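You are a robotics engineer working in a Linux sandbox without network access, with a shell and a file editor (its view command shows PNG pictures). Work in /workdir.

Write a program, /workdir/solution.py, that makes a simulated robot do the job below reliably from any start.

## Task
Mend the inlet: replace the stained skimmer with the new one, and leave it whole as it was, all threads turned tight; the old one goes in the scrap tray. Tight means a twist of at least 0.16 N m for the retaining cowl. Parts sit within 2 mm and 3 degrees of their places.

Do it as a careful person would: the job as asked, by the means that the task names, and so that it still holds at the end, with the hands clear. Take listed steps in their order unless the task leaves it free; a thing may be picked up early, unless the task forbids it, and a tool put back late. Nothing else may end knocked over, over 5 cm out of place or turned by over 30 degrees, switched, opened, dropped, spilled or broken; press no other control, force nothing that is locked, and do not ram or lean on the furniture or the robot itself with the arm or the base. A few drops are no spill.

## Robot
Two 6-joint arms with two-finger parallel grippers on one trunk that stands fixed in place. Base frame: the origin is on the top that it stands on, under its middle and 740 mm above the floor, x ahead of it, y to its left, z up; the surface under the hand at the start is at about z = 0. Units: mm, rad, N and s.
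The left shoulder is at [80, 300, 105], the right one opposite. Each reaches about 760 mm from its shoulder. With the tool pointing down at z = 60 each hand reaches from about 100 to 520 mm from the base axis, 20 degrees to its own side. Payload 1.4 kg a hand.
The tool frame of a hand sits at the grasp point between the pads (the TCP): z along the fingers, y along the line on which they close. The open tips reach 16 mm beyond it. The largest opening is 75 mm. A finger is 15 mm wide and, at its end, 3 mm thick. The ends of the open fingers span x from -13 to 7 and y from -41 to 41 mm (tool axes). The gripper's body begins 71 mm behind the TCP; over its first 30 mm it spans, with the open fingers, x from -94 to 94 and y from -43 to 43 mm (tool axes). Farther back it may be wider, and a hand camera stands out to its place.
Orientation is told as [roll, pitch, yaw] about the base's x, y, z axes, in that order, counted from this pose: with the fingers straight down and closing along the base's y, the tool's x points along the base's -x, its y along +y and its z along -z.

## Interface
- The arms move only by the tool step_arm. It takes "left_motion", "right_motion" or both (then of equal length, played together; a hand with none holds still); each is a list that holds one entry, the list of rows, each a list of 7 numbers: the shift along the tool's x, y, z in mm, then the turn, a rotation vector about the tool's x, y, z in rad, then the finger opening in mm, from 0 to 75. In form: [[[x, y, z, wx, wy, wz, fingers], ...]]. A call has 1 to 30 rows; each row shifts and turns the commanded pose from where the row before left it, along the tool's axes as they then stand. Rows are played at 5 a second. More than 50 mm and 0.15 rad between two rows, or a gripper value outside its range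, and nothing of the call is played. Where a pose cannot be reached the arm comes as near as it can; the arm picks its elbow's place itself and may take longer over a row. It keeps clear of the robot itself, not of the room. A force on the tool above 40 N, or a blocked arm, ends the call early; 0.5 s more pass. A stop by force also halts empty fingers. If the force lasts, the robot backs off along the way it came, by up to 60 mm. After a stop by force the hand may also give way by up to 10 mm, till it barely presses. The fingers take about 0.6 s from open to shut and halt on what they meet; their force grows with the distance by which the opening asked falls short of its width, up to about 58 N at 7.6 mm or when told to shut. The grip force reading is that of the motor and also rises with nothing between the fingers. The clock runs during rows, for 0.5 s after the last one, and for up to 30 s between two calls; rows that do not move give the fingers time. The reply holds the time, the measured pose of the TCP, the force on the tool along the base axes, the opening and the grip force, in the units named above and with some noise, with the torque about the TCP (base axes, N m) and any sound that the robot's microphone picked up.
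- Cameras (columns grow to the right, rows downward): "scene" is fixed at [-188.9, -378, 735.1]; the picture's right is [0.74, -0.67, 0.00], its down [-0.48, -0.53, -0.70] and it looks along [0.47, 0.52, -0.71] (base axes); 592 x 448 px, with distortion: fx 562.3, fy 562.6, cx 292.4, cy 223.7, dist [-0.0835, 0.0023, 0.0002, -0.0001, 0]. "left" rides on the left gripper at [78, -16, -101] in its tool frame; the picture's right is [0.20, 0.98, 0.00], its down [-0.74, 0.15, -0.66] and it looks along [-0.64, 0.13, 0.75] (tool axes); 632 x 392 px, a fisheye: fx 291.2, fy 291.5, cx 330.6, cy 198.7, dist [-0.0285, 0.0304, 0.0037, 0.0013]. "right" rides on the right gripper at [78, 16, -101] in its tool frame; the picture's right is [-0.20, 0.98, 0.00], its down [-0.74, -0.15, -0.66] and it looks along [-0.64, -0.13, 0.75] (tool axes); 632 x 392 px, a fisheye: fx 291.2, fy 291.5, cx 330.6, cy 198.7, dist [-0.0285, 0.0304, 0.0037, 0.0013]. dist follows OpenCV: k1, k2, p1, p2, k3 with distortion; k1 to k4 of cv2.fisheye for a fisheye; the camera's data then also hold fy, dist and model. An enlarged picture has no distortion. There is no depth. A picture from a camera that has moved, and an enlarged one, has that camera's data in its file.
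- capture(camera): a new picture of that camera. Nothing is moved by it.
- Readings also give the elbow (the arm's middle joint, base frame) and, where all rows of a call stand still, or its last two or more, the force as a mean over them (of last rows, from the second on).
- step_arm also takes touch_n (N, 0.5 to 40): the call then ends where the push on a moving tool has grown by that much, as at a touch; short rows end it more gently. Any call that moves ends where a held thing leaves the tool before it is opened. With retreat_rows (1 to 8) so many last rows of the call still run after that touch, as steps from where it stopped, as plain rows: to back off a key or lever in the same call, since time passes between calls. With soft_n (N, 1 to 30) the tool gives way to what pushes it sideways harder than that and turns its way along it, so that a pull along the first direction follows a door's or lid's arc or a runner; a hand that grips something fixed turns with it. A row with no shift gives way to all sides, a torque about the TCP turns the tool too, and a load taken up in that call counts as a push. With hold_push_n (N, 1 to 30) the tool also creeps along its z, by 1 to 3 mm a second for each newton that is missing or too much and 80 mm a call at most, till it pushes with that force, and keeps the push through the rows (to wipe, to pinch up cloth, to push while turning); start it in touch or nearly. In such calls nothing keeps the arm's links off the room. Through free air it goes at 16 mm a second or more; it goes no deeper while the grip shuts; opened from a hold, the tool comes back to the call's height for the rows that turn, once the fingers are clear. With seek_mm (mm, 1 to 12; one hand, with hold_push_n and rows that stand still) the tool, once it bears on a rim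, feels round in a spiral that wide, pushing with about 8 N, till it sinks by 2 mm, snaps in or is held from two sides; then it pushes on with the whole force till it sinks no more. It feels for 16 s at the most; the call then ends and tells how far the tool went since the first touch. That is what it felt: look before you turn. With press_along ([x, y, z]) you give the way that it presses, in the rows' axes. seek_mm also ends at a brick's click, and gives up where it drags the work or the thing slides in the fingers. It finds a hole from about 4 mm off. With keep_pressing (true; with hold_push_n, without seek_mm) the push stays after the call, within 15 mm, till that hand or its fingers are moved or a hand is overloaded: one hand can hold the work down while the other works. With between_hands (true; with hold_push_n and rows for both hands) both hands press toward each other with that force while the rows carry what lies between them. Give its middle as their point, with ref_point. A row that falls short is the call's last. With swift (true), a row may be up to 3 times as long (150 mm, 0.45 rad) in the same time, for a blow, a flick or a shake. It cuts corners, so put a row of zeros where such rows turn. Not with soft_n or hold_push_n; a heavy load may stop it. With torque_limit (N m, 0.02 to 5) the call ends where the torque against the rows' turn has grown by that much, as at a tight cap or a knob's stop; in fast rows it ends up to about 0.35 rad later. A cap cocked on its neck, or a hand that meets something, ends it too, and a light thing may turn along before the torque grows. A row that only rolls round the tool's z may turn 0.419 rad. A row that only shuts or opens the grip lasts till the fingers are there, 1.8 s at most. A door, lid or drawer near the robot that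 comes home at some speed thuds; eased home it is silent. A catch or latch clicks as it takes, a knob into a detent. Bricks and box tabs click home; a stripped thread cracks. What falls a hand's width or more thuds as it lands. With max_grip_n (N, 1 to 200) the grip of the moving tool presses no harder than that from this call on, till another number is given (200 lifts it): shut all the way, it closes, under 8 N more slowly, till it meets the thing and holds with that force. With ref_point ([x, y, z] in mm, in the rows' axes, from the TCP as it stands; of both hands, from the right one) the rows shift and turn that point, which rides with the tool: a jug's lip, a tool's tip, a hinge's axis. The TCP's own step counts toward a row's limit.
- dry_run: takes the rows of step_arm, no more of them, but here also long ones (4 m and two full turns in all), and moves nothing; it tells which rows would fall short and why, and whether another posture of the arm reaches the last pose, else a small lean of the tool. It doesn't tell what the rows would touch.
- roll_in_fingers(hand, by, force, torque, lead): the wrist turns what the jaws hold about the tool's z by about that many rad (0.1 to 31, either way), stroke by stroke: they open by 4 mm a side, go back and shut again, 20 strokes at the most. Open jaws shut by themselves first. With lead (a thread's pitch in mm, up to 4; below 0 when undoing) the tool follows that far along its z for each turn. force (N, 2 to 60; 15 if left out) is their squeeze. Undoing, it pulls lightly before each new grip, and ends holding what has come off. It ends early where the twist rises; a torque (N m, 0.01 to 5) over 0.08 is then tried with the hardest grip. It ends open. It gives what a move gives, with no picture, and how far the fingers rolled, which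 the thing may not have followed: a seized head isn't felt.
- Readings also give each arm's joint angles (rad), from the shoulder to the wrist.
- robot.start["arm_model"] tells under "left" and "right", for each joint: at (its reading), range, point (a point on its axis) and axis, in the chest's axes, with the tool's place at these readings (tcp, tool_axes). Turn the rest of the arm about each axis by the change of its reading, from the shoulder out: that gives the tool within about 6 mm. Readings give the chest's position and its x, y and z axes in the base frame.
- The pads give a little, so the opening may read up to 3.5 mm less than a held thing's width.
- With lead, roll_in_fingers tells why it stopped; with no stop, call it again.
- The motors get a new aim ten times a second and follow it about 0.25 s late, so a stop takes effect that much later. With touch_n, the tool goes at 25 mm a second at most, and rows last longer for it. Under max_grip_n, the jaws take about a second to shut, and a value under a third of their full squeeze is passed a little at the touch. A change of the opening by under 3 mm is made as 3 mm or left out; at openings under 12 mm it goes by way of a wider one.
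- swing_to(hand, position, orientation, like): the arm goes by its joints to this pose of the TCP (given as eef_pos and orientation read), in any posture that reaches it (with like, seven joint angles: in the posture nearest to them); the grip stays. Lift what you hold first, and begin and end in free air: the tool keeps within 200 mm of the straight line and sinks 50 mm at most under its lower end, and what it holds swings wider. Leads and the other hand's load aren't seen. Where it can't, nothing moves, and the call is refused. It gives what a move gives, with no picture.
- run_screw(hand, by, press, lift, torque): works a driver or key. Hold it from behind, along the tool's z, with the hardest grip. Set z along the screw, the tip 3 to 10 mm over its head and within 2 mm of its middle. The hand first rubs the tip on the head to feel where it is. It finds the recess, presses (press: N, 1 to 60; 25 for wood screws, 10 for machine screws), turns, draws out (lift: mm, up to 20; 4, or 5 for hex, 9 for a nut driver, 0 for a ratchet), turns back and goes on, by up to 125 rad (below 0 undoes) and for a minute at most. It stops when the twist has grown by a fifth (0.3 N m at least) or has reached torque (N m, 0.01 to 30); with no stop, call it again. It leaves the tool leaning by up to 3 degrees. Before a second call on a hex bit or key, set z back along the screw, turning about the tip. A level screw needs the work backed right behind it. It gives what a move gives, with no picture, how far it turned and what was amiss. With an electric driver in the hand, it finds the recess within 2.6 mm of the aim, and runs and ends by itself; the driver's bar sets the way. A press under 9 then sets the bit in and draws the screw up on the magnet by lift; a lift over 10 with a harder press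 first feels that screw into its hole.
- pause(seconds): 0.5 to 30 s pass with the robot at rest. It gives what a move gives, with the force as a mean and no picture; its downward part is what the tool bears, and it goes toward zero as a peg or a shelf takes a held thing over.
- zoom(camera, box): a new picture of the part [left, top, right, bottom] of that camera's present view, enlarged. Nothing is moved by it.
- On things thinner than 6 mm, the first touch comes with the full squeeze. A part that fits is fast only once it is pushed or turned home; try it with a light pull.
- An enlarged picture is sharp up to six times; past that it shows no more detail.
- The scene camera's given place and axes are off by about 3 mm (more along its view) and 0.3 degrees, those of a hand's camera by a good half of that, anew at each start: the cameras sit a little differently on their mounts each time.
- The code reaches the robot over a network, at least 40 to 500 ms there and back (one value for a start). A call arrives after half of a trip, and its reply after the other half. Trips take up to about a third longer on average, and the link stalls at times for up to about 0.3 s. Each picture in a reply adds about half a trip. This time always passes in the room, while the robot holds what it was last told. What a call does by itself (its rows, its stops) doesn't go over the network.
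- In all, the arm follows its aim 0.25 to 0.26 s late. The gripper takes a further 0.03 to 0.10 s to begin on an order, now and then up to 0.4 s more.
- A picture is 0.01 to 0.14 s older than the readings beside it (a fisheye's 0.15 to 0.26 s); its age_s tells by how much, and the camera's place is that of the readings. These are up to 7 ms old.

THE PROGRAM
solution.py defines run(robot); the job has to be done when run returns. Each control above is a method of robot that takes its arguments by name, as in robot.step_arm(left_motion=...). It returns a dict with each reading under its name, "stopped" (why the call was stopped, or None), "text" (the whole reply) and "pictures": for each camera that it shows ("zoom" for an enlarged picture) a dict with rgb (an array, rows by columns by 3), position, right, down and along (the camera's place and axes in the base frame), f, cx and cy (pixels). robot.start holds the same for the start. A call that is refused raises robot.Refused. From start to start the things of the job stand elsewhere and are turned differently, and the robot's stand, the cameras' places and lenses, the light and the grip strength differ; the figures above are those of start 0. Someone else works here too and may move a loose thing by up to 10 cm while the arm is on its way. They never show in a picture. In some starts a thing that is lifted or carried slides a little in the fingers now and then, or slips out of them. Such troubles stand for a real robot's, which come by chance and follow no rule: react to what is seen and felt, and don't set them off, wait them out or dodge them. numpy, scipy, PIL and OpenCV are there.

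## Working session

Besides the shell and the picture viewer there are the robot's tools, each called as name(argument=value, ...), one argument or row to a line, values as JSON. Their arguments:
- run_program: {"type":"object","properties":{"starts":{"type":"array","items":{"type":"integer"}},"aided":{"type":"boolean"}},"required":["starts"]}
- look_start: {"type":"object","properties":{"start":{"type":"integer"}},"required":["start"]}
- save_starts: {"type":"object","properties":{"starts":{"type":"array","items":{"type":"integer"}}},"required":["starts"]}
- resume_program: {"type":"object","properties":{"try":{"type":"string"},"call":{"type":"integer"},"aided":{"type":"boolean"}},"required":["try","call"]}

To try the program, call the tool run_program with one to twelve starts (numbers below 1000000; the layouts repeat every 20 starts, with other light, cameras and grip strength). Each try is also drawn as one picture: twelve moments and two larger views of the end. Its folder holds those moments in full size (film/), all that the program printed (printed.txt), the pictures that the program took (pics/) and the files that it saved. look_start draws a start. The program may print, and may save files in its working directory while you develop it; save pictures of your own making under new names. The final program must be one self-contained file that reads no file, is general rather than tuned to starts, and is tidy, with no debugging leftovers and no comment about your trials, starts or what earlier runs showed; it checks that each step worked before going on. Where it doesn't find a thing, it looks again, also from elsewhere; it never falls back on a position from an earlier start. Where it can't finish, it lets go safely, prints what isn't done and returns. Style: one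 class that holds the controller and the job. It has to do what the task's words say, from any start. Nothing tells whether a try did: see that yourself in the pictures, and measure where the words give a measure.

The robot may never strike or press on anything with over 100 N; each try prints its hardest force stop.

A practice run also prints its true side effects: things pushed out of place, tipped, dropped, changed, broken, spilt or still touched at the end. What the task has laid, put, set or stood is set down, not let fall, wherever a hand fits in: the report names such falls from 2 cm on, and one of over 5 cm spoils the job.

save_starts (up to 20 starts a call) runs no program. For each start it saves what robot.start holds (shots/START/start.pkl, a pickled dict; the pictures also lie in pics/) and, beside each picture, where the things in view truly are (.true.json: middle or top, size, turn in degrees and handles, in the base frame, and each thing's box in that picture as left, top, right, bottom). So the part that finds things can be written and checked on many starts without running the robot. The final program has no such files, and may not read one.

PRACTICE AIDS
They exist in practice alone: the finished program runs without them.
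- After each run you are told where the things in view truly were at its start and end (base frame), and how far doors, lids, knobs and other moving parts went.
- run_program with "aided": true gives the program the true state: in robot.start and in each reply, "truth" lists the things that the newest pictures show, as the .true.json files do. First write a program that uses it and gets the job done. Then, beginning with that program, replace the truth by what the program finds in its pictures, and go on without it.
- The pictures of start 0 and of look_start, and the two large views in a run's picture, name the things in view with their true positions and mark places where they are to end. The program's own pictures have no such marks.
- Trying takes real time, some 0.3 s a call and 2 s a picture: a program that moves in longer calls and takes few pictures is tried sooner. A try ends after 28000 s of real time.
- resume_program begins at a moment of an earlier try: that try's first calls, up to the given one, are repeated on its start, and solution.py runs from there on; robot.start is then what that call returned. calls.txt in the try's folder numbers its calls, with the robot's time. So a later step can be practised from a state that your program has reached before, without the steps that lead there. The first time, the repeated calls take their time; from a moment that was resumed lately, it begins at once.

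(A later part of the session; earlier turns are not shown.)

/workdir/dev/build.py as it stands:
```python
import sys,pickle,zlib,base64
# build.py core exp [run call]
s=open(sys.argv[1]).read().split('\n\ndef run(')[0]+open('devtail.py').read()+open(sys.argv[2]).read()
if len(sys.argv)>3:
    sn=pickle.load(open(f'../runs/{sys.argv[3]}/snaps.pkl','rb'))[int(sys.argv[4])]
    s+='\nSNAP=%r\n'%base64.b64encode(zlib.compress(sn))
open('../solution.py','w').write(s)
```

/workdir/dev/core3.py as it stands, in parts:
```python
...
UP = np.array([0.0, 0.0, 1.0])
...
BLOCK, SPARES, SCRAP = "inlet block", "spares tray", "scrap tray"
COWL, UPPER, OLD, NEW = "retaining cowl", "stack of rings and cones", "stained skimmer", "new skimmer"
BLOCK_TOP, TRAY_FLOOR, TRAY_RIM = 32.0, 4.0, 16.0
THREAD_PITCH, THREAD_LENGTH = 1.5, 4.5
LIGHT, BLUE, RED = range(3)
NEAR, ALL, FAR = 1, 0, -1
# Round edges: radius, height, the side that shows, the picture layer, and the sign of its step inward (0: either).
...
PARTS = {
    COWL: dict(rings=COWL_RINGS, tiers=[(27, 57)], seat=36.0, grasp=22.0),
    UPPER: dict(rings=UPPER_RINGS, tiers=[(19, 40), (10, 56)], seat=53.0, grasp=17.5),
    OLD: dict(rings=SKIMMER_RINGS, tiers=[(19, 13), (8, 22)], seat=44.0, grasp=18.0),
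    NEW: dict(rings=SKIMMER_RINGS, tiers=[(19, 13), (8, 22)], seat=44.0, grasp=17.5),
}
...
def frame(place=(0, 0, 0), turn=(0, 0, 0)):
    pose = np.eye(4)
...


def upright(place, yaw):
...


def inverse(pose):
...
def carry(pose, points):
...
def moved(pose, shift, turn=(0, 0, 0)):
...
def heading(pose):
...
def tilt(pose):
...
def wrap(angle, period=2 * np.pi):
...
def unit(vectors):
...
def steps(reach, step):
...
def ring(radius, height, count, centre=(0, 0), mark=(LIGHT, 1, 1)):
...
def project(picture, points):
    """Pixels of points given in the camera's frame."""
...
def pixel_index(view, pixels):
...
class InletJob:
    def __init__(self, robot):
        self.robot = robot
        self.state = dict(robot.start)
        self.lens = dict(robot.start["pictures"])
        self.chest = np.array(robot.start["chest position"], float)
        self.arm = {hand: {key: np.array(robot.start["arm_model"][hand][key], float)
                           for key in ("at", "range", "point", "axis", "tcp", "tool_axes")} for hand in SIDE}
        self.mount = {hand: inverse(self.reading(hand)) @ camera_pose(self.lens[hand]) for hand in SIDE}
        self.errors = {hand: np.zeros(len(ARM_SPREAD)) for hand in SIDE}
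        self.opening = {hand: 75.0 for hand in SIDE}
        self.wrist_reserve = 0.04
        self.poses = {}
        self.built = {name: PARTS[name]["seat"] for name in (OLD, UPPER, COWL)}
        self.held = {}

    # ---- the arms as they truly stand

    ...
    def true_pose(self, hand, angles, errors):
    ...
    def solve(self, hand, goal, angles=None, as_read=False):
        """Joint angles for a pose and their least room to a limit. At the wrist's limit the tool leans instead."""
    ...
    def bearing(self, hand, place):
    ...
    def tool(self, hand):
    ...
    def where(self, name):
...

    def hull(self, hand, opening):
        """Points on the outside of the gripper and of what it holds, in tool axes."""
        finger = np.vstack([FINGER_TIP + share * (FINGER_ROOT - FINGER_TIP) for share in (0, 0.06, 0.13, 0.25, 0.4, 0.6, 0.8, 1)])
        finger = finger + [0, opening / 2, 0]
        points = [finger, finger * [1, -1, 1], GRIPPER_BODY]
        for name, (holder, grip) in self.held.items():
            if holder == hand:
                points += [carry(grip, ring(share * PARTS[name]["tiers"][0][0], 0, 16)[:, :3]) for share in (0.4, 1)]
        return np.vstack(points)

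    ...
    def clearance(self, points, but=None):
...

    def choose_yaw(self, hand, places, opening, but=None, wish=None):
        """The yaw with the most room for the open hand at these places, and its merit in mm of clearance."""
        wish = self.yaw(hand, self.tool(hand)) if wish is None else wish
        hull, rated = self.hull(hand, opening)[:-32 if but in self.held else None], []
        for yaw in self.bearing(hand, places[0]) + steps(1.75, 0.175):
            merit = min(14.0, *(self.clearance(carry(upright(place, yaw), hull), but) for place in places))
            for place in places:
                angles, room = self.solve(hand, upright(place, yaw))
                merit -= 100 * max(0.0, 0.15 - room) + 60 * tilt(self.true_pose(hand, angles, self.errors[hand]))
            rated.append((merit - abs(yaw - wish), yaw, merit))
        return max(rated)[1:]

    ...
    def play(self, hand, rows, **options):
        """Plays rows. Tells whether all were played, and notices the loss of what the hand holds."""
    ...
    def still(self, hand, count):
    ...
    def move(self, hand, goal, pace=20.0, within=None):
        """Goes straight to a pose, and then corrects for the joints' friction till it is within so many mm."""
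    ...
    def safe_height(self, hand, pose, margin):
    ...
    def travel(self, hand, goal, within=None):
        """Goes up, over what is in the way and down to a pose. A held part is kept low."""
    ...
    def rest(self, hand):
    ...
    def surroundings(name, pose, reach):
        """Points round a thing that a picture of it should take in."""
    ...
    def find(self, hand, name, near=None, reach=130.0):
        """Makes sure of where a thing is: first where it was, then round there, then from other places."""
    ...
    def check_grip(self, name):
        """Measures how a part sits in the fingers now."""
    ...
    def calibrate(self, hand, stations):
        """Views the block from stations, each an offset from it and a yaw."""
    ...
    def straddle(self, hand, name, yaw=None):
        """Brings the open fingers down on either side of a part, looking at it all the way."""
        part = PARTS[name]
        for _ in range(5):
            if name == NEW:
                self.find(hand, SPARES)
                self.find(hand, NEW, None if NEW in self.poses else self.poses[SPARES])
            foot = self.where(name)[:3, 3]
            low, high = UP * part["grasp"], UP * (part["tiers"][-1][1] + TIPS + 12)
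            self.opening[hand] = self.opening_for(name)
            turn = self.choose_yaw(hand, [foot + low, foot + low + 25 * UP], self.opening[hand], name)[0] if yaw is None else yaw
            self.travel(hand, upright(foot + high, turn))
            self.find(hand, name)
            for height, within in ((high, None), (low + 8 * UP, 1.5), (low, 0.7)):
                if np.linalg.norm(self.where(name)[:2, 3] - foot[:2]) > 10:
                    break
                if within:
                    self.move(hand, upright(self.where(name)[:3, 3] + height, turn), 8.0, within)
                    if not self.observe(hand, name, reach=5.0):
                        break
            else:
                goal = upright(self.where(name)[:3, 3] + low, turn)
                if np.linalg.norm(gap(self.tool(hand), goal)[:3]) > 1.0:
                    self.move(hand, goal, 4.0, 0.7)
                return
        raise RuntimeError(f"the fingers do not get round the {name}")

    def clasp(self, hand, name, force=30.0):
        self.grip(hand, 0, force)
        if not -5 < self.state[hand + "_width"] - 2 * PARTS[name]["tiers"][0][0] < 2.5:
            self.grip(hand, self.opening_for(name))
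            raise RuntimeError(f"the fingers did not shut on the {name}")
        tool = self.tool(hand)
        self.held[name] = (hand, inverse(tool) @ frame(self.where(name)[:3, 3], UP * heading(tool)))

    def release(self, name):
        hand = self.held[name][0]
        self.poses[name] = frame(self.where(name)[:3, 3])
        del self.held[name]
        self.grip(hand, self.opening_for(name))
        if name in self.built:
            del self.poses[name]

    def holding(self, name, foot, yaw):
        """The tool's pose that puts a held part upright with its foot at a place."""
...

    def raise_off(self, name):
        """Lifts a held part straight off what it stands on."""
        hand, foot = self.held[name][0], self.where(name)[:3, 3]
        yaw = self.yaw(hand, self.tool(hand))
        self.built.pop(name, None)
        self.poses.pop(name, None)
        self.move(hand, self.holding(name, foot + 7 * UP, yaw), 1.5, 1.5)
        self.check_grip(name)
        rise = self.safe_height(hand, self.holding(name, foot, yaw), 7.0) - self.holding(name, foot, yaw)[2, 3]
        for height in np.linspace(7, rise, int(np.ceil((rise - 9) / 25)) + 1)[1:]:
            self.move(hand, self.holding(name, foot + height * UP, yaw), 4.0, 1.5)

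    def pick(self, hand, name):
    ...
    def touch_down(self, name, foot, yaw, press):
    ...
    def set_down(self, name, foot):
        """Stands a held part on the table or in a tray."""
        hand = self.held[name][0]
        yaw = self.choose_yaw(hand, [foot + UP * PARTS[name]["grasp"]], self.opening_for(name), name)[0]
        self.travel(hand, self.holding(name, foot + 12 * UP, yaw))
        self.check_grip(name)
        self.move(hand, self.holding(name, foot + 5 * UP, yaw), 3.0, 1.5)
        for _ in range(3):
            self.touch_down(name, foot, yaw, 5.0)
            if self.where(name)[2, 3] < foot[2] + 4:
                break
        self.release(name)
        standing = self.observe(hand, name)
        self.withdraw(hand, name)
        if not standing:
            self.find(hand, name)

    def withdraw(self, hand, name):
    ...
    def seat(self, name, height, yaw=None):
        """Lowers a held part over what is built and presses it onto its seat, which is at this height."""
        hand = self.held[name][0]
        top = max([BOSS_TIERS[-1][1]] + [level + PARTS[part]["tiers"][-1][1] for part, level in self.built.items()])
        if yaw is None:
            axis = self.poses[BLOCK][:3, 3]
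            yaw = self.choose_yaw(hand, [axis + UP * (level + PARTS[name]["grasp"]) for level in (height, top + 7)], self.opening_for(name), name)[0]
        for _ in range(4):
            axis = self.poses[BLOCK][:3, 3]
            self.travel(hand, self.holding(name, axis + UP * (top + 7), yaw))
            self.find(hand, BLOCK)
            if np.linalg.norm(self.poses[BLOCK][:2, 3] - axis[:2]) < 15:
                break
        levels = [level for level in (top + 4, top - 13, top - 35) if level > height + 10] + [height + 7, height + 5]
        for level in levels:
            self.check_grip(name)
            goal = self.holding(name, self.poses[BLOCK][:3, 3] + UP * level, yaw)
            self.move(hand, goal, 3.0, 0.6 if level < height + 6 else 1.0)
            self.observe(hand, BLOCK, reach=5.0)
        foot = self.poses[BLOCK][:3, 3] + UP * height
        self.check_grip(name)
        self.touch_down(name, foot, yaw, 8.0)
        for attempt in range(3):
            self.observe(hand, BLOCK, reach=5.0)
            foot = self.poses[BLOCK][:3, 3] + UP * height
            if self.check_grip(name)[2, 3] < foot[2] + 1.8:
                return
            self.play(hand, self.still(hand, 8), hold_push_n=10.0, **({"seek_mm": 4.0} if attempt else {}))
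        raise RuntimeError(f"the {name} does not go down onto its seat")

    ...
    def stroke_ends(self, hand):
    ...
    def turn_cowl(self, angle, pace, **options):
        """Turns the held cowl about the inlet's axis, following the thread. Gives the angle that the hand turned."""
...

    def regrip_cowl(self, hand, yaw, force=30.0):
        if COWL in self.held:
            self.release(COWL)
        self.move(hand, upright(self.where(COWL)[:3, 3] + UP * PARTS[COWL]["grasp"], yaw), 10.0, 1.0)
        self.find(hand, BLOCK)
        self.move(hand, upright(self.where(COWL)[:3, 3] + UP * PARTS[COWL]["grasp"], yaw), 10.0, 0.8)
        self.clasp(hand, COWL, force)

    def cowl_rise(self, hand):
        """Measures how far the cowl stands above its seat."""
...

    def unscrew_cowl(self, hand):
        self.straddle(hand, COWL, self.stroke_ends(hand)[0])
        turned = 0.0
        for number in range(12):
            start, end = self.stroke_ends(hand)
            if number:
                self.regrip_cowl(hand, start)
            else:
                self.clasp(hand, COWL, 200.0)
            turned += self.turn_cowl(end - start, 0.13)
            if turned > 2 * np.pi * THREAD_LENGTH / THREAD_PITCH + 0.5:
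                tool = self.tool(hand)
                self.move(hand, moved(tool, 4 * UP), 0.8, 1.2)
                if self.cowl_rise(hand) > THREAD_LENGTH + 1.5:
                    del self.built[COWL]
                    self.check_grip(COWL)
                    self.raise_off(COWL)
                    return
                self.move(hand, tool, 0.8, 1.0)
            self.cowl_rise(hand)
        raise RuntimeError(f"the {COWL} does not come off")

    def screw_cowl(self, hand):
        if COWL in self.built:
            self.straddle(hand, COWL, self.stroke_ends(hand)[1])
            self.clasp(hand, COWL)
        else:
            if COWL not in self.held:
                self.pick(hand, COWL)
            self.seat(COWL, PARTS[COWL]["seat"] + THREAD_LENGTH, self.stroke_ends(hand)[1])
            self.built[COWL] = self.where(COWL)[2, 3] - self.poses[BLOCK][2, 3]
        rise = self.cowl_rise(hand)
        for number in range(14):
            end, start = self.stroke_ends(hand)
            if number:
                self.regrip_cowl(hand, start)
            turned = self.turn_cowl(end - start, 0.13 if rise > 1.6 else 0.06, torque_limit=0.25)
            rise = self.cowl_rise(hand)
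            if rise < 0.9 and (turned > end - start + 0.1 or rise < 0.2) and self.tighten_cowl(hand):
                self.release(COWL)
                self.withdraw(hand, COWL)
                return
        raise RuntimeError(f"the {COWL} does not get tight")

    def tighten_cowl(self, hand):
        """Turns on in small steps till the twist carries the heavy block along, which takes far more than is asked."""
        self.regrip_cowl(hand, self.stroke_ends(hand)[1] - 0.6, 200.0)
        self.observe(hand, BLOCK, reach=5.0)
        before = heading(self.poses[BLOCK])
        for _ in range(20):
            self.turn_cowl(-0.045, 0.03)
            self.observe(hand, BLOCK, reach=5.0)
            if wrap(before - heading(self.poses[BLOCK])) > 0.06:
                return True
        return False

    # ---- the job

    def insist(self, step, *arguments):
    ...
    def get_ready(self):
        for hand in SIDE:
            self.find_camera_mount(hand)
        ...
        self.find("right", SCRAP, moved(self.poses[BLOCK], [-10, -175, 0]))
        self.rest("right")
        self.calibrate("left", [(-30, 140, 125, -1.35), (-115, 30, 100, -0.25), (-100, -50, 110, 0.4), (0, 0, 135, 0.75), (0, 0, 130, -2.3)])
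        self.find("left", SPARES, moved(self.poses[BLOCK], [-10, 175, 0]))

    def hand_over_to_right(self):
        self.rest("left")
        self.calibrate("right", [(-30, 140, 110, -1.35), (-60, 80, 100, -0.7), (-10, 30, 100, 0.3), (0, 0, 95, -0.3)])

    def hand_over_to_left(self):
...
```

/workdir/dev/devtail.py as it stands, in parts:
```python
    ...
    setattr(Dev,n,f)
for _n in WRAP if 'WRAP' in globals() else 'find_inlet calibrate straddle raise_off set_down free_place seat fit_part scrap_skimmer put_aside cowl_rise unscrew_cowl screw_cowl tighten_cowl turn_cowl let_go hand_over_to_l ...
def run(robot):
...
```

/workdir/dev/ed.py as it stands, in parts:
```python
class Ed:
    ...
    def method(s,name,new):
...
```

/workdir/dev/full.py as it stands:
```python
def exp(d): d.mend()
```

```bash
cd /workdir/dev; python3 - <<'E'
from ed import Ed
with Ed() as rep:
    rep.method('choose_yaw','''
    def choose_yaw(self, hand, places, opening, but=None, wish=None, square_to=None):
        """The yaw with the most room for the open hand at these places, and its merit in mm of clearance."""
        wish = self.yaw(hand, self.tool(hand)) if wish is None else wish
        hull, rated = self.hull(hand, opening, laden=but not in self.held), []
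        yaws = self.bearing(hand, places[0]) + steps(1.75, 0.175)
        if square_to is not None:
            yaws = np.unique(np.round((yaws - square_to) / (np.pi / 6))) * np.pi / 6 + square_to
        for yaw in yaws:
            merit = min(14.0, *(self.clearance(carry(upright(place, yaw), hull), but) for place in places))
            for place in places:
                angles, room = self.solve(hand, upright(place, yaw))
                merit -= 100 * max(0.0, 0.15 - room) + 60 * tilt(self.true_pose(hand, angles, self.errors[hand]))
            rated.append((merit - abs(yaw - wish), yaw, merit))
        return max(rated)[1:]
''')
    rep("def hull(self, hand, opening):","def hull(self, hand, opening, laden=True):")
    rep("            if holder == hand:\n                points +=","            if holder == hand and laden:\n                points +=")
    rep('''            turn = self.choose_yaw(hand, [foot + low, foot + low + 25 * UP], self.opening[hand], name)[0] if yaw is None else yaw
''','''            turn = yaw
            if yaw is None:
                square_to = heading(self.where(name)) if name == UPPER else None
                turn = self.choose_yaw(hand, [foot + low, foot + low + 25 * UP], self.opening[hand], name, square_to=square_to)[0]
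''')
    rep("(low + 8 * UP, 1.5), (low, 0.7))","(low + 8 * UP, 2.0), (low, 1.0))")
    rep('''[:3]) > 1.0:
                    self.move(hand, goal, 4.0, 0.7)''','''[:3]) > 1.3:
                    self.move(hand, goal, 4.0, 1.0)''')
    rep("def clasp(self, hand, name, force=30.0):","def clasp(self, hand, name, force=200.0):")
    rep("self.poses[name] = frame(self.where(name)[:3, 3])\n        del self.held[name]","self.poses[name] = frame(self.where(name)[:3, 3], UP * heading(self.where(name)))\n        del self.held[name]")
    rep.method('raise_off','''
    def spacer_held(self, hand):
        """Tells whether the white ring's lower edge shows where the lifted stack has its foot."""
        pose = self.check_grip(UPPER)
        view = self.view(hand, self.surroundings(UPPER, pose, 8.0))
        arc = ring(19, 0, 120)[:, :3]
        arc = arc[arc[:, :2] @ unit(carry(inverse(pose), view["eye"][:3, 3])[:2]) > 13]
        pixels = project(view, carry(inverse(view["eye"]) @ pose, [arc - 1.8 * UP, arc + 2.5 * UP]))
        below, above = view["layers"][LIGHT].ravel()[pixel_index(view, pixels)].mean(1)
        return above - below > 0.3

    def raise_off(self, name):
        """Lifts a held part straight off what it stands on."""
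        hand, foot = self.held[name][0], self.where(name)[:3, 3]
        yaw = self.yaw(hand, self.tool(hand))
        self.built.pop(name, None)
        self.poses.pop(name, None)
        self.move(hand, self.holding(name, foot + 5.5 * UP, yaw), 1.5, 1.3)
        if name == UPPER and not self.spacer_held(hand):
            self.touch_down(name, foot, yaw, 5.0)
            self.release(name)
            self.poses[name] = moved(self.poses[name], 0, 0.2 * UP)
            raise RuntimeError("the spacer ring stayed behind")
        self.check_grip(name)
        rise = self.safe_height(hand, self.holding(name, foot, yaw), 7.0) - self.holding(name, foot, yaw)[2, 3]
        for height in np.linspace(5.5, rise, int(np.ceil(max(0, rise - 9) / 25)) + 1)[1:]:
            self.move(hand, self.holding(name, foot + height * UP, yaw), 4.0, 1.5)
''')
    rep('''            if self.where(name)[2, 3] < foot[2] + 4:
                break
        self.release(name)''','''            if self.where(name)[2, 3] < foot[2] + 4.5:
                break
        else:
            raise RuntimeError(f"something is in the way of the {name}")
        self.release(name)''')
    rep('''            if self.check_grip(name)[2, 3] < foot[2] + 1.8:
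                return
''','''            if abs(self.check_grip(name)[2, 3] - foot[2] + 1.5) < 3.3:
                return
''')
    rep.method('screw_cowl','''
    def screw_cowl(self, hand):
        if COWL in self.built:
            self.straddle(hand, COWL, self.stroke_ends(hand)[1])
            self.clasp(hand, COWL, TURNING_GRIP)
        else:
            if COWL not in self.held:
                self.pick(hand, COWL)
            self.seat(COWL, PARTS[COWL]["seat"] + THREAD_LENGTH, self.stroke_ends(hand)[1])
            self.built[COWL] = self.where(COWL)[2, 3] - self.poses[BLOCK][2, 3]
        for number in range(12):
            end, start = self.stroke_ends(hand)
            if number:
                self.regrip_cowl(hand, start, TURNING_GRIP if number < 7 else 200.0)
            stopped = self.turn_cowl(end - start, 0.08, torque_limit=0.25) > end - start + 0.06
            if self.cowl_rise(hand) < 1.2 and (stopped or number >= 7) and self.tighten_cowl(hand):
                self.release(COWL)
                self.withdraw(hand, COWL)
                return
        raise RuntimeError(f"the {COWL} does not get tight")
''')
    rep.method('tighten_cowl','''
    def tighten_cowl(self, hand):
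        """Turns on in small steps till the twist is well over what is asked, or begins to carry the block along."""
        self.regrip_cowl(hand, self.stroke_ends(hand)[1] - 1.0)
        before = None
        for _ in range(24):
            self.play(hand, [[0.0, 0.0, 0.0, 0.0, 0.0, 0.03, 0.0]] + self.still(hand, 1))
            self.find(hand, BLOCK)
            before = heading(self.poses[BLOCK]) if before is None else before
            twist, dragged = self.state[hand + "_torque"][2], wrap(before - heading(self.poses[BLOCK]))
            if twist > 0.55 or twist > 0.25 and dragged > 0.015:
                return True
        return False
''')
    rep("def regrip_cowl(self, hand, yaw, force=30.0):","def regrip_cowl(self, hand, yaw, force=200.0):")
    rep("UP * PARTS[COWL][\"grasp\"], yaw), 10.0, 1.0)\n        self.find","UP * PARTS[COWL][\"grasp\"], yaw), 10.0)\n        self.find")
    rep("UP * PARTS[COWL][\"grasp\"], yaw), 10.0, 0.8)","UP * PARTS[COWL][\"grasp\"], yaw), 10.0, 1.2)")
    rep("self.regrip_cowl(hand, start)\n            else:\n                self.clasp(hand, COWL, 200.0)","self.regrip_cowl(hand, start)\n            else:\n                self.clasp(hand, COWL)")
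    rep("THREAD_PITCH, THREAD_LENGTH = 1.5, 4.5\n","THREAD_PITCH, THREAD_LENGTH = 1.5, 4.5\nTURNING_GRIP = 30.0\n")
    rep('''        self.rest("left")
        self.calibrate("right",''','''        self.rest("left")
        self.block_for_left = self.block_for_left if self.block_for_left is not None else self.poses[BLOCK]
        self.calibrate("right",''')
    rep('''        self.rest("right")
        self.travel("left", upright''','''        self.rest("right")
        self.poses[BLOCK] = self.block_for_left
        self.travel("left", upright''')
    rep("        self.held = {}\n","        self.held = {}\n        self.block_for_left = None\n")
with Ed('devtail.py') as rep:
    rep("hand_over_to_right lose'","hand_over_to_right lose spacer_held'")
E
python3 build.py core3.py full.py
```

```text
(no output)
```

run_program(
  starts=[0,1,2,5,6,12,13,18],
  aided=true,
)

```text
start 0: the program ran to its end; ended at 563 s after 336 calls; force stops 0; side effects: none; picture: runs/018_start0/film.png
truly, at the start (base frame, mm): new skimmer middle [265.0, 184.0, 15.0], turned -12.0 degrees; gas cone middle [290.0, -10.0, 95.0], turned -90.0 degrees; retaining cowl middle [290.0, -10.0, 64.0], turned -90.0 degrees; scrap tray top [274.0, -166.0, 4.0], turned -98.0 degrees; yellow duster middle [408.0, 396.0, 17.0], its own corners [[301.0, 466.0, 1.0], [304.0, 364.0, 1.0], [497.0, 387.0, 1.0], [448.0, 505.0, 1.0]], 33% lying open; scrap tray middle [274.0, -166.0, 8.0], turned -98.0 degrees; spares tray middle [260.0, 166.0, 8.0], turned -81.0 degrees; ion inlet leaflet middle [533.0, -14.0, 133.0], turned -107.0 degrees; inlet block middle [290.0, -10.0, 24.0], turned -90.0 degrees
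truly, at the end (base frame, mm): new skimmer middle [290.0, -10.0, 55.0], turned -16.0 degrees; white spacer ring middle [290.0, -10.0, 60.0], turned -84.0 degrees; sampling cone middle [290.0, -10.0, 73.0], turned -84.0 degrees; beige insulator ring middle [290.0, -10.0, 78.0], turned -84.0 degrees; gas cone middle [290.0, -9.0, 95.0], turned -84.0 degrees; retaining cowl middle [290.0, -10.0, 64.0], turned 146.0 degrees; stained skimmer middle [274.0, -166.0, 15.0], turned -120.0 degrees; scrap tray top [274.0, -166.0, 4.0], turned -98.0 degrees; scrap tray middle [274.0, -166.0, 8.0], turned -98.0 degrees; spares tray middle [260.0, 166.0, 8.0], turned -81.0 degrees; yellow duster middle [408.0, 396.0, 17.0], its own corners [[301.0, 466.0, 1.0], [304.0, 364.0, 1.0], [497.0, 387.0, 1.0], [448.0, 505.0, 1.0]], 33% lying open; inlet block middle [290.0, -10.0, 24.0], turned -90.0 degrees; ion inlet leaflet middle [533.0, -14.0, 133.0], turned -107.0 degrees
The inlet is mended.

start 1: the program ran to its end; ended at 662 s after 353 calls; force stops 0; side effects: none; picture: runs/018_start1/film.png
truly, at the start (base frame, mm): new skimmer middle [249.0, 165.0, 15.0], turned 153.0 degrees; gas cone middle [290.0, -10.0, 95.0], turned -90.0 degrees; retaining cowl middle [290.0, -10.0, 64.0], turned -90.0 degrees; scrap tray top [304.0, -200.0, 4.0], turned -113.0 degrees; yellow duster middle [408.0, 396.0, 17.0], its own corners [[301.0, 466.0, 1.0], [304.0, 364.0, 1.0], [497.0, 387.0, 1.0], [448.0, 505.0, 1.0]], 33% lying open; scrap tray middle [304.0, -200.0, 8.0], turned -113.0 degrees; spares tray middle [260.0, 198.0, 8.0], turned -77.0 degrees; ion inlet leaflet middle [542.0, -98.0, 133.0], turned -76.0 degrees; inlet block middle [290.0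, -10.0, 24.0], turned -90.0 degrees
truly, at the end (base frame, mm): new skimmer middle [290.0, -10.0, 55.0], turned 135.0 degrees; white spacer ring middle [289.0, -10.0, 60.0], turned -103.0 degrees; sampling cone middle [289.0, -10.0, 73.0], turned -103.0 degrees; beige insulator ring middle [289.0, -10.0, 78.0], turned -103.0 degrees; gas cone middle [289.0, -10.0, 95.0], turned -103.0 degrees; retaining cowl middle [290.0, -10.0, 64.0], turned 18.0 degrees; stained skimmer middle [303.0, -201.0, 15.0], turned -130.0 degrees; scrap tray top [304.0, -200.0, 4.0], turned -113.0 degrees; spares tray middle [260.0, 198.0, 8.0], turned -77.0 degrees; scrap tray middle [304.0, -200.0, 8.0], turned -113.0 degrees; yellow duster middle [408.0, 396.0, 17.0], its own corners [[301.0, 466.0, 1.0], [304.0, 364.0, 1.0], [497.0, 387.0, 1.0], [448.0, 505.0, 1.0]], 33% lying open; inlet block middle [290.0, -10.0, 24.0], turned -90.0 degrees; ion inlet leaflet middle [542.0, -98.0, 133.0], turned -76.0 degrees
The inlet is mended.

start 2: the program ran to its end; ended at 434 s after 274 calls; force stops 1, the hardest at 40 N; side effects: none; picture: runs/018_start2/film.png
truly, at the start (base frame, mm): new skimmer middle [275.0, 227.0, 15.0], turned -120.0 degrees; gas cone middle [290.0, -10.0, 95.0], turned -90.0 degrees; retaining cowl middle [290.0, -10.0, 64.0], turned -90.0 degrees; scrap tray top [260.0, -213.0, 4.0], turned -113.0 degrees; yellow duster middle [408.0, 396.0, 17.0], its own corners [[301.0, 466.0, 1.0], [304.0, 364.0, 1.0], [497.0, 387.0, 1.0], [448.0, 505.0, 1.0]], 33% lying open; scrap tray middle [260.0, -213.0, 8.0], turned -113.0 degrees; spares tray middle [274.0, 188.0, 8.0], turned -111.0 degrees; ion inlet leaflet middle [507.0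, -18.0, 133.0], turned -79.0 degrees; inlet block middle [290.0, -10.0, 24.0], turned -90.0 degrees
truly, at the end (base frame, mm): new skimmer middle [285.0, 139.0, 15.0], turned -123.0 degrees; white spacer ring middle [179.0, -38.0, 7.0], turned -112.0 degrees; sampling cone middle [179.0, -38.0, 20.0], turned -112.0 degrees; beige insulator ring middle [178.0, -38.0, 25.0], turned -112.0 degrees; gas cone middle [178.0, -38.0, 42.0], turned -112.0 degrees; retaining cowl middle [164.0, 55.0, 29.0], turned -7.0 degrees; stained skimmer middle [258.0, -212.0, 15.0], turned -128.0 degrees; scrap tray top [260.0, -213.0, 4.0], turned -113.0 degrees; scrap tray middle [260.0, -213.0, 8.0], turned -113.0 degrees; yellow duster middle [408.0, 396.0, 17.0], its own corners [[301.0, 466.0, 1.0], [304.0, 364.0, 1.0], [497.0, 387.0, 1.0], [448.0, 505.0, 1.0]], 33% lying open; spares tray middle [289.0, 98.0, 8.0], turned -115.0 degrees; inlet block middle [288.0, -42.0, 24.0], turned -90.0 degrees; ion inlet leaflet middle [507.0, -18.0, 133.0], turned -79.0 degrees
the new skimmer slipped out of the fingers; trying again
the new skimmer is not to be seen standing anywhere; trying again
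the new skimmer is not to be seen standing anywhere; trying again
Stopped because the new skimmer is not to be seen standing anywhere. Not done: fit the new skimmer; fit the rings and cones; screw the cowl on tight.

start 5: the program ran to its end; ended at 655 s after 330 calls; force stops 0; side effects: none; picture: runs/018_start5/film.png
truly, at the start (base frame, mm): new skimmer middle [223.0, 166.0, 15.0], turned 133.0 degrees; gas cone middle [240.0, -10.0, 95.0], turned -90.0 degrees; retaining cowl middle [240.0, -10.0, 64.0], turned -90.0 degrees; scrap tray top [228.0, -205.0, 4.0], turned -74.0 degrees; yellow duster middle [358.0, 396.0, 17.0], its own corners [[251.0, 466.0, 1.0], [254.0, 364.0, 1.0], [447.0, 387.0, 1.0], [398.0, 505.0, 1.0]], 33% lying open; scrap tray middle [228.0, -205.0, 8.0], turned -74.0 degrees; spares tray middle [237.0, 190.0, 8.0], turned -78.0 degrees; ion inlet leaflet middle [501.0, 20.0, 133.0], turned -84.0 degrees; inlet block middle [240.0, -10.0, 24.0], turned -90.0 degrees
truly, at the end (base frame, mm): new skimmer middle [240.0, -10.0, 55.0], turned 133.0 degrees; white spacer ring middle [239.0, -10.0, 60.0], turned -140.0 degrees; sampling cone middle [239.0, -10.0, 73.0], turned -140.0 degrees; beige insulator ring middle [239.0, -9.0, 78.0], turned -140.0 degrees; gas cone middle [239.0, -9.0, 95.0], turned -140.0 degrees; retaining cowl middle [240.0, -10.0, 64.0], turned 59.0 degrees; stained skimmer middle [228.0, -205.0, 15.0], turned -99.0 degrees; scrap tray top [228.0, -205.0, 4.0], turned -74.0 degrees; scrap tray middle [228.0, -205.0, 8.0], turned -74.0 degrees; spares tray middle [237.0, 190.0, 8.0], turned -78.0 degrees; yellow duster middle [358.0, 396.0, 17.0], its own corners [[251.0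, 466.0, 1.0], [254.0, 364.0, 1.0], [447.0, 387.0, 1.0], [398.0, 505.0, 1.0]], 33% lying open; inlet block middle [240.0, -10.0, 24.0], turned -90.0 degrees; ion inlet leaflet middle [501.0, 20.0, 133.0], turned -84.0 degrees
The inlet is mended.

start 6: the program ran to its end; ended at 540 s after 327 calls; force stops 0; side effects: none; picture: runs/018_start6/film.png
truly, at the start (base frame, mm): new skimmer middle [273.0, 264.0, 15.0], turned -59.0 degrees; gas cone middle [290.0, 90.0, 95.0], turned -90.0 degrees; retaining cowl middle [290.0, 90.0, 64.0], turned -90.0 degrees; scrap tray top [263.0, -126.0, 4.0], turned -56.0 degrees; spares tray middle [288.0, 282.0, 8.0], turned -116.0 degrees; yellow duster middle [408.0, 496.0, 17.0], its own corners [[301.0, 566.0, 1.0], [304.0, 464.0, 1.0], [497.0, 487.0, 1.0], [448.0, 605.0, 1.0]], 33% lying open; scrap tray middle [263.0, -126.0, 8.0], turned -56.0 degrees; ion inlet leaflet middle [548.0, 92.0, 133.0], turned -75.0 degrees; inlet block middle [290.0, 90.0, 24.0], turned -90.0 degrees
truly, at the end (base frame, mm): new skimmer middle [290.0, 90.0, 55.0], turned -62.0 degrees; white spacer ring middle [290.0, 90.0, 60.0], turned -92.0 degrees; sampling cone middle [290.0, 90.0, 73.0], turned -92.0 degrees; beige insulator ring middle [290.0, 90.0, 78.0], turned -92.0 degrees; gas cone middle [290.0, 90.0, 95.0], turned -92.0 degrees; retaining cowl middle [290.0, 90.0, 64.0], turned 11.0 degrees; stained skimmer middle [262.0, -127.0, 15.0], turned -48.0 degrees; scrap tray top [262.0, -126.0, 4.0], turned -56.0 degrees; spares tray middle [288.0, 282.0, 8.0], turned -116.0 degrees; scrap tray middle [262.0, -126.0, 8.0], turned -56.0 degrees; inlet block middle [290.0, 90.0, 24.0],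 turned -90.0 degrees; yellow duster middle [408.0, 496.0, 17.0], its own corners [[301.0, 566.0, 1.0], [304.0, 464.0, 1.0], [497.0, 487.0, 1.0], [448.0, 605.0, 1.0]], 33% lying open; ion inlet leaflet middle [548.0, 92.0, 133.0], turned -75.0 degrees
The inlet is mended.

start 12: the program ran to its end; ended at 743 s after 319 calls; force stops 0; side effects: wi skimmer is still touched; picture: runs/018_start12/film.png
truly, at the start (base frame, mm): new skimmer middle [283.0, 171.0, 15.0], turned 65.0 degrees; gas cone middle [290.0, 40.0, 95.0], turned -90.0 degrees; retaining cowl middle [290.0, 40.0, 64.0], turned -90.0 degrees; scrap tray top [230.0, -141.0, 4.0], turned -125.0 degrees; spares tray middle [261.0, 195.0, 8.0], turned -118.0 degrees; yellow duster middle [408.0, 446.0, 17.0], its own corners [[301.0, 516.0, 1.0], [304.0, 414.0, 1.0], [497.0, 437.0, 1.0], [448.0, 555.0, 1.0]], 33% lying open; scrap tray middle [230.0, -141.0, 8.0], turned -125.0 degrees; inlet block middle [290.0, 40.0, 24.0], turned -90.0 degrees; ion inlet leaflet middle [488.0, 53.0, 133.0], turned -86.0 degrees
truly, at the end (base frame, mm): new skimmer middle [259.0, 298.0, 113.0], turned 12.0 degrees; white spacer ring middle [111.0, -62.0, 7.0], turned -103.0 degrees; sampling cone middle [110.0, -62.0, 20.0], turned -103.0 degrees; beige insulator ring middle [111.0, -62.0, 25.0], turned -102.0 degrees; gas cone middle [110.0, -63.0, 42.0], turned -102.0 degrees; retaining cowl middle [123.0, 89.0, 29.0], turned -60.0 degrees; stained skimmer middle [230.0, -140.0, 15.0], turned -143.0 degrees; scrap tray top [230.0, -140.0, 4.0], turned -125.0 degrees; scrap tray middle [230.0, -140.0, 8.0], turned -125.0 degrees; yellow duster middle [408.0, 446.0, 17.0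], its own corners [[301.0, 516.0, 1.0], [304.0, 414.0, 1.0], [497.0, 437.0, 1.0], [448.0, 555.0, 1.0]], 33% lying open; inlet block middle [289.0, 37.0, 24.0], turned -87.0 degrees; spares tray middle [184.0, -19.0, 18.0], turned 91.0 degrees; ion inlet leaflet middle [488.0, 53.0, 133.0], turned -86.0 degrees
the new skimmer does not go down onto its seat; trying again
the new skimmer does not go down onto its seat; trying again
the new skimmer does not go down onto its seat; trying again
Stopped because the new skimmer does not go down onto its seat. Not done: fit the new skimmer; fit the rings and cones; screw the cowl on tight.
the new skimmer does not sit in the fingers as it should
the new skimmer slipped out of the fingers

start 13: the program ran to its end; ended at 619 s after 354 calls; force stops 0; side effects: none; picture: runs/018_start13/film.png
truly, at the start (base frame, mm): new skimmer middle [220.0, 289.0, 15.0], turned 95.0 degrees; gas cone middle [240.0, 40.0, 95.0], turned -90.0 degrees; retaining cowl middle [240.0, 40.0, 64.0], turned -90.0 degrees; scrap tray top [246.0, -101.0, 4.0], turned -98.0 degrees; ion inlet leaflet middle [482.0, 60.0, 133.0], turned -89.0 degrees; spares tray middle [208.0, 255.0, 8.0], turned -98.0 degrees; inlet block middle [240.0, 40.0, 24.0], turned -90.0 degrees; yellow duster middle [358.0, 446.0, 17.0], its own corners [[251.0, 516.0, 1.0], [254.0, 414.0, 1.0], [447.0, 437.0, 1.0], [398.0, 555.0, 1.0]], 33% lying open; scrap tray middle [246.0, -101.0, 8.0], turned -98.0 degrees
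truly, at the end (base frame, mm): new skimmer middle [240.0, 40.0, 55.0], turned 95.0 degrees; white spacer ring middle [240.0, 41.0, 60.0], turned -84.0 degrees; sampling cone middle [240.0, 41.0, 73.0], turned -84.0 degrees; beige insulator ring middle [240.0, 41.0, 78.0], turned -84.0 degrees; gas cone middle [240.0, 41.0, 95.0], turned -84.0 degrees; retaining cowl middle [240.0, 40.0, 64.0], turned 30.0 degrees; stained skimmer middle [245.0, -102.0, 15.0], turned -116.0 degrees; scrap tray top [246.0, -101.0, 4.0], turned -98.0 degrees; spares tray middle [204.0, 256.0, 8.0], turned -98.0 degrees; yellow duster middle [358.0, 446.0, 17.0], its own corners [[251.0, 516.0, 1.0], [254.0, 414.0, 1.0], [447.0, 437.0, 1.0], [398.0, 555.0, 1.0]], 33% lying open; scrap tray middle [246.0, -101.0, 8.0], turned -98.0 degrees; inlet block middle [240.0, 40.0, 24.0], turned -90.0 degrees; ion inlet leaflet middle [482.0, 60.0, 133.0], turned -89.0 degrees
The inlet is mended.

start 18: the program ran to its end; ended at 618 s after 338 calls; force stops 0; side effects: none; picture: runs/018_start18/film.png
truly, at the start (base frame, mm): new skimmer middle [343.0, 176.0, 15.0], turned 178.0 degrees; gas cone middle [290.0, -10.0, 95.0], turned -90.0 degrees; retaining cowl middle [290.0, -10.0, 64.0], turned -90.0 degrees; scrap tray top [244.0, -170.0, 4.0], turned -117.0 degrees; yellow duster middle [408.0, 396.0, 17.0], its own corners [[301.0, 466.0, 1.0], [304.0, 364.0, 1.0], [497.0, 387.0, 1.0], [448.0, 505.0, 1.0]], 33% lying open; spares tray middle [328.0, 196.0, 8.0], turned -113.0 degrees; ion inlet leaflet middle [487.0, -128.0, 133.0], turned -87.0 degrees; scrap tray middle [244.0, -170.0, 8.0], turned -117.0 degrees; inlet block middle [290.0, -10.0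, 24.0], turned -90.0 degrees
truly, at the end (base frame, mm): new skimmer middle [290.0, -10.0, 55.0], turned 176.0 degrees; white spacer ring middle [289.0, -10.0, 60.0], turned -106.0 degrees; sampling cone middle [289.0, -10.0, 73.0], turned -106.0 degrees; beige insulator ring middle [289.0, -10.0, 78.0], turned -106.0 degrees; gas cone middle [289.0, -10.0, 95.0], turned -106.0 degrees; retaining cowl middle [290.0, -10.0, 64.0], turned 56.0 degrees; stained skimmer middle [243.0, -170.0, 15.0], turned -137.0 degrees; scrap tray top [244.0, -170.0, 4.0], turned -117.0 degrees; spares tray middle [325.0, 191.0, 8.0], turned -113.0 degrees; scrap tray middle [244.0, -170.0, 8.0], turned -117.0 degrees; yellow duster middle [408.0, 396.0, 17.0], its own corners [[301.0, 466.0, 1.0], [304.0, 364.0, 1.0], [497.0, 387.0, 1.0], [448.0, 505.0, 1.0]], 33% lying open; ion inlet leaflet middle [487.0, -128.0, 133.0], turned -87.0 degrees; inlet block middle [290.0, -10.0, 24.0], turned -90.0 degrees
The inlet is mended.
```

```bash
cd /workdir/dev; cat > seg.sh <<'E'
# seg.sh RUN from-pattern N [exclude] [width]
grep -v "${4:-@@@}" /workdir/runs/$1/dev.txt | grep -m1 -A$3 -- "$2" | cut -c1-${5:-165}
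E
bash seg.sh 018_start2 "> fit_part left new" 42; echo; bash seg.sh 018_start12 "> fit_part left new" 36; for s in 0 1 2 5 6 12 13 18; do tail -1 ../runs/018_start$s/dev.txt; done
```

```text
#147 t290 > fit_part left new skimmer
#147 t290 > straddle left new skimmer
#148 t290   fit spares tr ok 0.82/74 [265.8 185.2  -0.3] d [-0.1  0.5 -0.6] tilt 0.0 yaw 68.9 true [274.0, 188.0] 0.0 0 -111.0
#149 t290   scan new skimmer 0.55 [[266.0, 224.0, 4.0], [336.0, 179.0, 0.0], [250.0, 246.0, 4.0]]
#150 t290   fit new skimm ok 0.81/142 [268.6 224.8   1.3] d [ 2.8  1.2 -2.7] tilt 0.5 yaw -0.0 true [275.0, 227.0] 4.0 0 -120.0
#151 t295   . 5 rows  l [267.4 225.1  89.4] [ -0.   -0.1 -19.5] F [0.8, 0.7, 0.0] -0.03 w 54.5 0.0 q1.17
#152 t297   . 5 rows  l [269.7 224.7  51.5] [  0.1   0.2 -19.9] F [-0.4, 0.4, 0.2] -0.01 w 54.5 0.1 q1.02
#153 t297   fit new skimm ok 0.76/133 [268.  223.3   1.2] d [-0.6 -1.6 -0.1] tilt 0.8 yaw -0.0 true [275.0, 227.0] 4.0 0 -120.0
#154 t299   . 5 rows  l [268.2 223.5  26.3] [ -0.   -0.2 -20. ] F [0.2, -1.1, 0.0] 0.02 w 54.5 0.1 q0.91
#155 t299   fit new skimm ok 0.74/130 [267.9 222.2   1.7] d [-0.1 -1.1  0.5] tilt 0.5 yaw -0.0 true [275.0, 227.0] 4.0 0 -120.0
#156 t301   . 2 rows  l [267.8 222.1  20.1] [  0.1   0.3 -19.6] F [-0.2, -0.7, -0.9] -0.02 w 54.5 0.1 q0.89
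#157 t301   fit new skimm ok 0.74/129 [267.5 221.7   1.8] d [-0.4 -0.5  0.1] tilt 0.5 yaw -0.0 true [274.0, 227.0] 4.0 0 -120.0
#158 t308   . 6 rows {'max_grip_n': 200.0} l [267.3 222.1  19.7] [ -0.1   0.3 -19.6] F [-0.1, 1.0, -0.8] -0.04 w 38.9 50.9 q0.89
#158 t308 > raise_off new skimmer
#159 t310   . 5 rows  l [268.7 221.6  23.4] [ -0.1   0.1 -19.6] F [-0.3, 0.0, -1.2] 0.0 w 38.9 51.1 q0.90
#160 t311   . 3 rows  l [268.2 222.   25.1] [ -0.1   0.  -19.6] F [1.5, -0.7, -0.9] 0.0 w 38.9 51.0 q0.90
#161 t311   fit new skimm ok 0.78/130 [268.4 220.8   7.9] d [-0.1 -0.7  0.7] tilt 0.4 yaw -19.6 true [276.0, 225.0] 9.0 1 -123.0
#162 t313   . 5 rows  l [266.7 222.5  40. ] [ -0.    0.3 -19.6] F [-0.5, 0.0, -1.7] 0.0 w 38.9 50.8 q0.97
#162 t313 > seat new skimmer 44.0
#163 t320   . 25 rows  l [288.9 101.6 103. ] [ 24.   10.1 -30.9] F [0.2, -0.9, -1.4] -0.01 w 39.9 0.1 q1.57
#163 t320   NOTE ['stops so far: 1, the hardest at 40 N', 'stopped in row 24 (left hand): the force on the tool passed its limit at 40 N (the readings are from after
#164 t323   . 13 rows  l [283.6 -20.2  74. ] [ -1.9  -0.  -23.3] F [0.6, 0.8, 0.5] 0.02 w 0.0 38.8 q1.29
#164 t323   NOTE ['stops so far: 1, the hardest at 40 N']
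#164 t323 > lose new skimmer
#164 t323 !! lose RuntimeError('the new skimmer slipped out of the fingers')
#164 t323 !! seat RuntimeError('the new skimmer slipped out of the fingers')
#164 t323 !! fit_part RuntimeError('the new skimmer slipped out of the fingers')
#164 t323 > fit_part left new skimmer
#164 t323 > straddle left new skimmer
#165 t323   fit spares tr FAIL 0.15/11 [259.5 190.2   2. ] d [-6.3  5.   2.3] tilt 0.0 yaw 73.2 true [289.0, 98.0] 0.0 0 -115.0
#166 t325   . 3 rows  l [283.6 -21.7  90.4] [ -2.   -0.2 -23.1] F [-0.6, 1.5, -0.3] 0.01 w 74.9 0.2 q1.35
#166 t325   NOTE ['stops so far: 1, the hardest at 40 N']
#167 t328   . 12 rows  l [264.4 185.5 134.7] [0.  0.  1.1] F [1.6, -0.4, 0.6] 0.0 w 74.9 0.1 q1.35
#167 t328   NOTE ['stops so far: 1, the hardest at 40 N']
#168 t328   scan spares tray 0.79 [[284.0, 95.0, 0.0], [326.0, 257.0, 0.0]]
#169 t328   fit spares tr ok 0.77/71 [281.8  94.8  -1.4] d [-2.  -0.4 -1.4] tilt 0.1 yaw 65.1 true [289.0, 98.0] 0.0 0 -115.0
#170 t328   fit new skimm FAIL 0.19/34 [278.7 -32.1  34. ] d [ -4.8 -10.2   2. ] tilt 0.9 yaw -0.0 true [285.0, 139.0] 4.0 0 -123.0
#171 t334   . 12 rows  l [283.4 -22.2 135.2] [-0.1  0.2 24.9] F [-0.7, 1.3, -0.7] -0.02 w 74.9 0.1 q1.50
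#171 t334   NOTE ['stops so far: 1, the hardest at 40 N']
#172 t334   scan new skimmer 0.49 [[160.0, 77.0, 0.0], [283.0, 18.0, 32.0], [243.0, 12.0, 32.0]]
#173 t334   fit new skimm FAIL 0.13/24 [162.9  80.4   1.7] d [2.6 3.1 1.7] tilt 0.7 yaw -0.0 true [285.0, 139.0] 4.0 0 -123.0
#174 t334   fit new skimm FAIL 0.13/23 [285.7  17.2  38.5] d [ 2.2 -1.   6.5] tilt 1.7 yaw 0.0 true [285.0, 139.0] 4.0 0 -123.0
#175 t334   fit new skimm FAIL 0.13/23 [243.8  11.7  35.1] d [ 0.3 -0.   3.1] tilt 1.6 yaw -0.0 true [285.0, 139.0] 4.0 0 -123.0

#154 t344 > fit_part left new skimmer
#154 t344 > straddle left new skimmer
#155 t344   fit spares tr ok 0.80/72 [237.8 194.3   1.5] d [-1.8  0.4  0.8] tilt 0.1 yaw 61.6 true [261.0, 195.0] 0.0 0 -118.0
#156 t344   scan new skimmer 0.62 [[262.0, 170.0, 4.0], [283.0, 183.0, 4.0], [182.0, 165.0, 4.0]]
#157 t344   fit new skimm ok 0.75/126 [262.4 169.7   1.9] d [ 0.6 -0.5 -2.1] tilt 0.3 yaw -0.0 true [283.0, 171.0] 4.0 0 65.0
#158 t350   . 9 rows  l [261.5 169.3  89.4] [-0.1 -0.  57.4] F [-0.4, 0.3, 0.0] -0.02 w 54.2 0.0 q1.11
#159 t352   . 5 rows  l [262.9 169.7  52.7] [-0.   0.  57.6] F [-0.4, 0.4, 0.5] -0.01 w 54.2 0.0 q0.96
#160 t352   fit new skimm ok 0.75/131 [261.  170.1   2.8] d [-1.4  0.3  0.9] tilt 0.1 yaw -0.0 true [283.0, 171.0] 4.0 0 65.0
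#161 t355   . 5 rows  l [261.4 170.1  28.3] [-0.  -0.1 57.5] F [-0.6, 0.8, -0.5] 0.01 w 54.2 0.1 q0.86
#162 t355   fit new skimm ok 0.68/119 [260.7 170.1   3.2] d [-0.3  0.   0.4] tilt 0.2 yaw -0.0 true [283.0, 171.0] 4.0 0 65.0
#163 t357   . 2 rows  l [260.5 169.8  20.7] [-0.1 -0.1 57.5] F [-1.2, -0.2, 0.4] 0.0 w 54.2 0.0 q0.82
#164 t357   fit new skimm ok 0.71/124 [260.1 169.6   3.1] d [-0.6 -0.5 -0.1] tilt 0.4 yaw -0.0 true [283.0, 171.0] 4.0 0 65.0
#165 t365   . 6 rows {'max_grip_n': 200.0} l [260.7 169.2  20.7] [-0.   0.2 57.6] F [0.6, 0.1, 1.8] 0.05 w 39.3 51.3 q0.83
#165 t365 > raise_off new skimmer
#166 t367   . 5 rows  l [261.5 169.5  25.5] [-0.1  0.1 57.5] F [1.6, 0.4, -1.2] 0.02 w 39.3 51.2 q0.84
#167 t367   fit new skimm ok 0.72/120 [260.2 171.4   8. ] d [-0.7  1.5  0.2] tilt 0.6 yaw 57.5 true [283.0, 173.0] 8.0 0 68.0
#168 t371   . 5 rows  l [261.4 168.7  40.5] [-0.6 -0.1 57.4] F [1.0, 0.1, -1.5] 0.0 w 39.3 51.2 q0.90
#168 t371 > seat new skimmer 44.0
#169 t375   . 15 rows  l [269.4  38.5  72.2] [-0.2 -0.9 48.7] F [-0.1, 0.3, -1.3] -0.02 w 39.3 51.1 q1.07
#170 t375   fit inlet blo ok 0.62/61 [265.9  36.   -0.4] d [-3.1 -1.1 -0.6] tilt 0.0 yaw 2.3 true [289.0, 37.0] 0.0 0 -87.0
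#171 t375   fit new skimm ok 0.68/113 [268.9  41.   54.9] d [0.3 0.3 0.1] tilt 2.1 yaw 48.7 true [291.0, 42.0] 54.0 2 61.0
#172 t379   . 4 rows  l [267.7  31.4  69.7] [-1.   1.5 48.9] F [1.0, -0.3, 3.9] -0.02 w 39.3 51.0 q1.04
#173 t381   . 2 rows  l [267.3  31.3  69.4] [-1.3  1.7 48.9] F [1.9, 0.2, 4.9] -0.02 w 39.3 51.0 q1.03
#174 t382   . 2 rows  l [267.   31.5  69.1] [-1.4  1.7 48.9] F [0.7, -0.2, 5.7] -0.05 w 39.3 51.1 q1.02
#175 t383   . 2 rows  l [267.   32.2  69.2] [-1.3  1.6 48.8] F [0.6, -0.4, 4.1] -0.01 w 39.3 50.9 q1.03
#176 t385   . 2 rows  l [266.4  32.4  69. ] [-1.   1.5 48.9] F [-0.2, -0.6, 5.3] -0.02 w 39.3 51.3 q1.03
#177 t386   . 2 rows  l [266.5  32.6  68.8] [-0.8  1.5 48.8] F [0.6, -0.6, 6.4] -0.01 w 39.3 51.0 q1.04
#178 t386   fit inlet blo FAIL 0.50/57 [266.6  36.7  -1.3] d [ 0.8  0.7 -0.9] tilt 0.0 yaw 2.5 true [289.0, 37.0] 0.0 0 -87.0
#179 t386   fit new skimm ok 0.71/118 [265.9  34.6  51.5] d [0.1 0.1 0.1] tilt 0.5 yaw 48.8 true [288.0, 35.0] 52.0 1 61.0
#180 t390   . 3 rows  l [266.3  32.8  67.7] [-0.7  1.8 48.8] F [1.4, -0.3, 12.1] 0.0 w 39.3 51.3 q1.03
#181 t391   . 2 rows  l [266.2  32.8  67.4] [-0.7  1.8 48.8] F [1.0, -1.0, 12.2] 0.02 w 39.3 51.0 q1.03
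#182 t393   . 2 rows  l [265.4  32.6  67.3] [-0.7  1.8 48.7] F [1.1, -0.7, 14.6] 0.03 w 39.3 50.7 q1.03
#183 t394   . 2 rows  l [265.6  32.7  67. ] [-0.3  1.8 48.7] F [0.5, 0.3, 14.3] 0.0 w 39.3 51.1 q1.04
#184 t396   . 2 rows  l [265.5  32.7  66.7] [-0.3  1.6 48.8] F [1.9, -0.1, 18.2] 0.02 w 39.3 50.6 q1.04
#185 t397   . 2 rows  l [266.3  33.3  66.5] [-0.2  1.7 48.8] F [0.2, 0.6, 16.8] 0.01 w 39.3 50.4 q1.04
#186 t397   fit inlet blo FAIL 0.49/57 [266.4  37.5  -3.2] d [ 0.6  1.5 -2.8] tilt 0.0 yaw 2.5 true [289.0, 37.0] 0.0 0 -87.0
#187 t397   fit new skimm ok 0.71/119 [265.6  35.4  49.1] d [ 0.1  0.2 -0.1] tilt 0.8 yaw 48.8 true [288.0, 35.0] 52.0 0 62.0
#336 t563 real 1123 cpu 68
#353 t662 real 1236 cpu 71
#274 t434 real 898 cpu 74
#330 t654 real 1158 cpu 68
#327 t540 real 1119 cpu 70
#319 t743 real 1260 cpu 70
#354 t618 real 1189 cpu 73
#338 t618 real 1239 cpu 71
```

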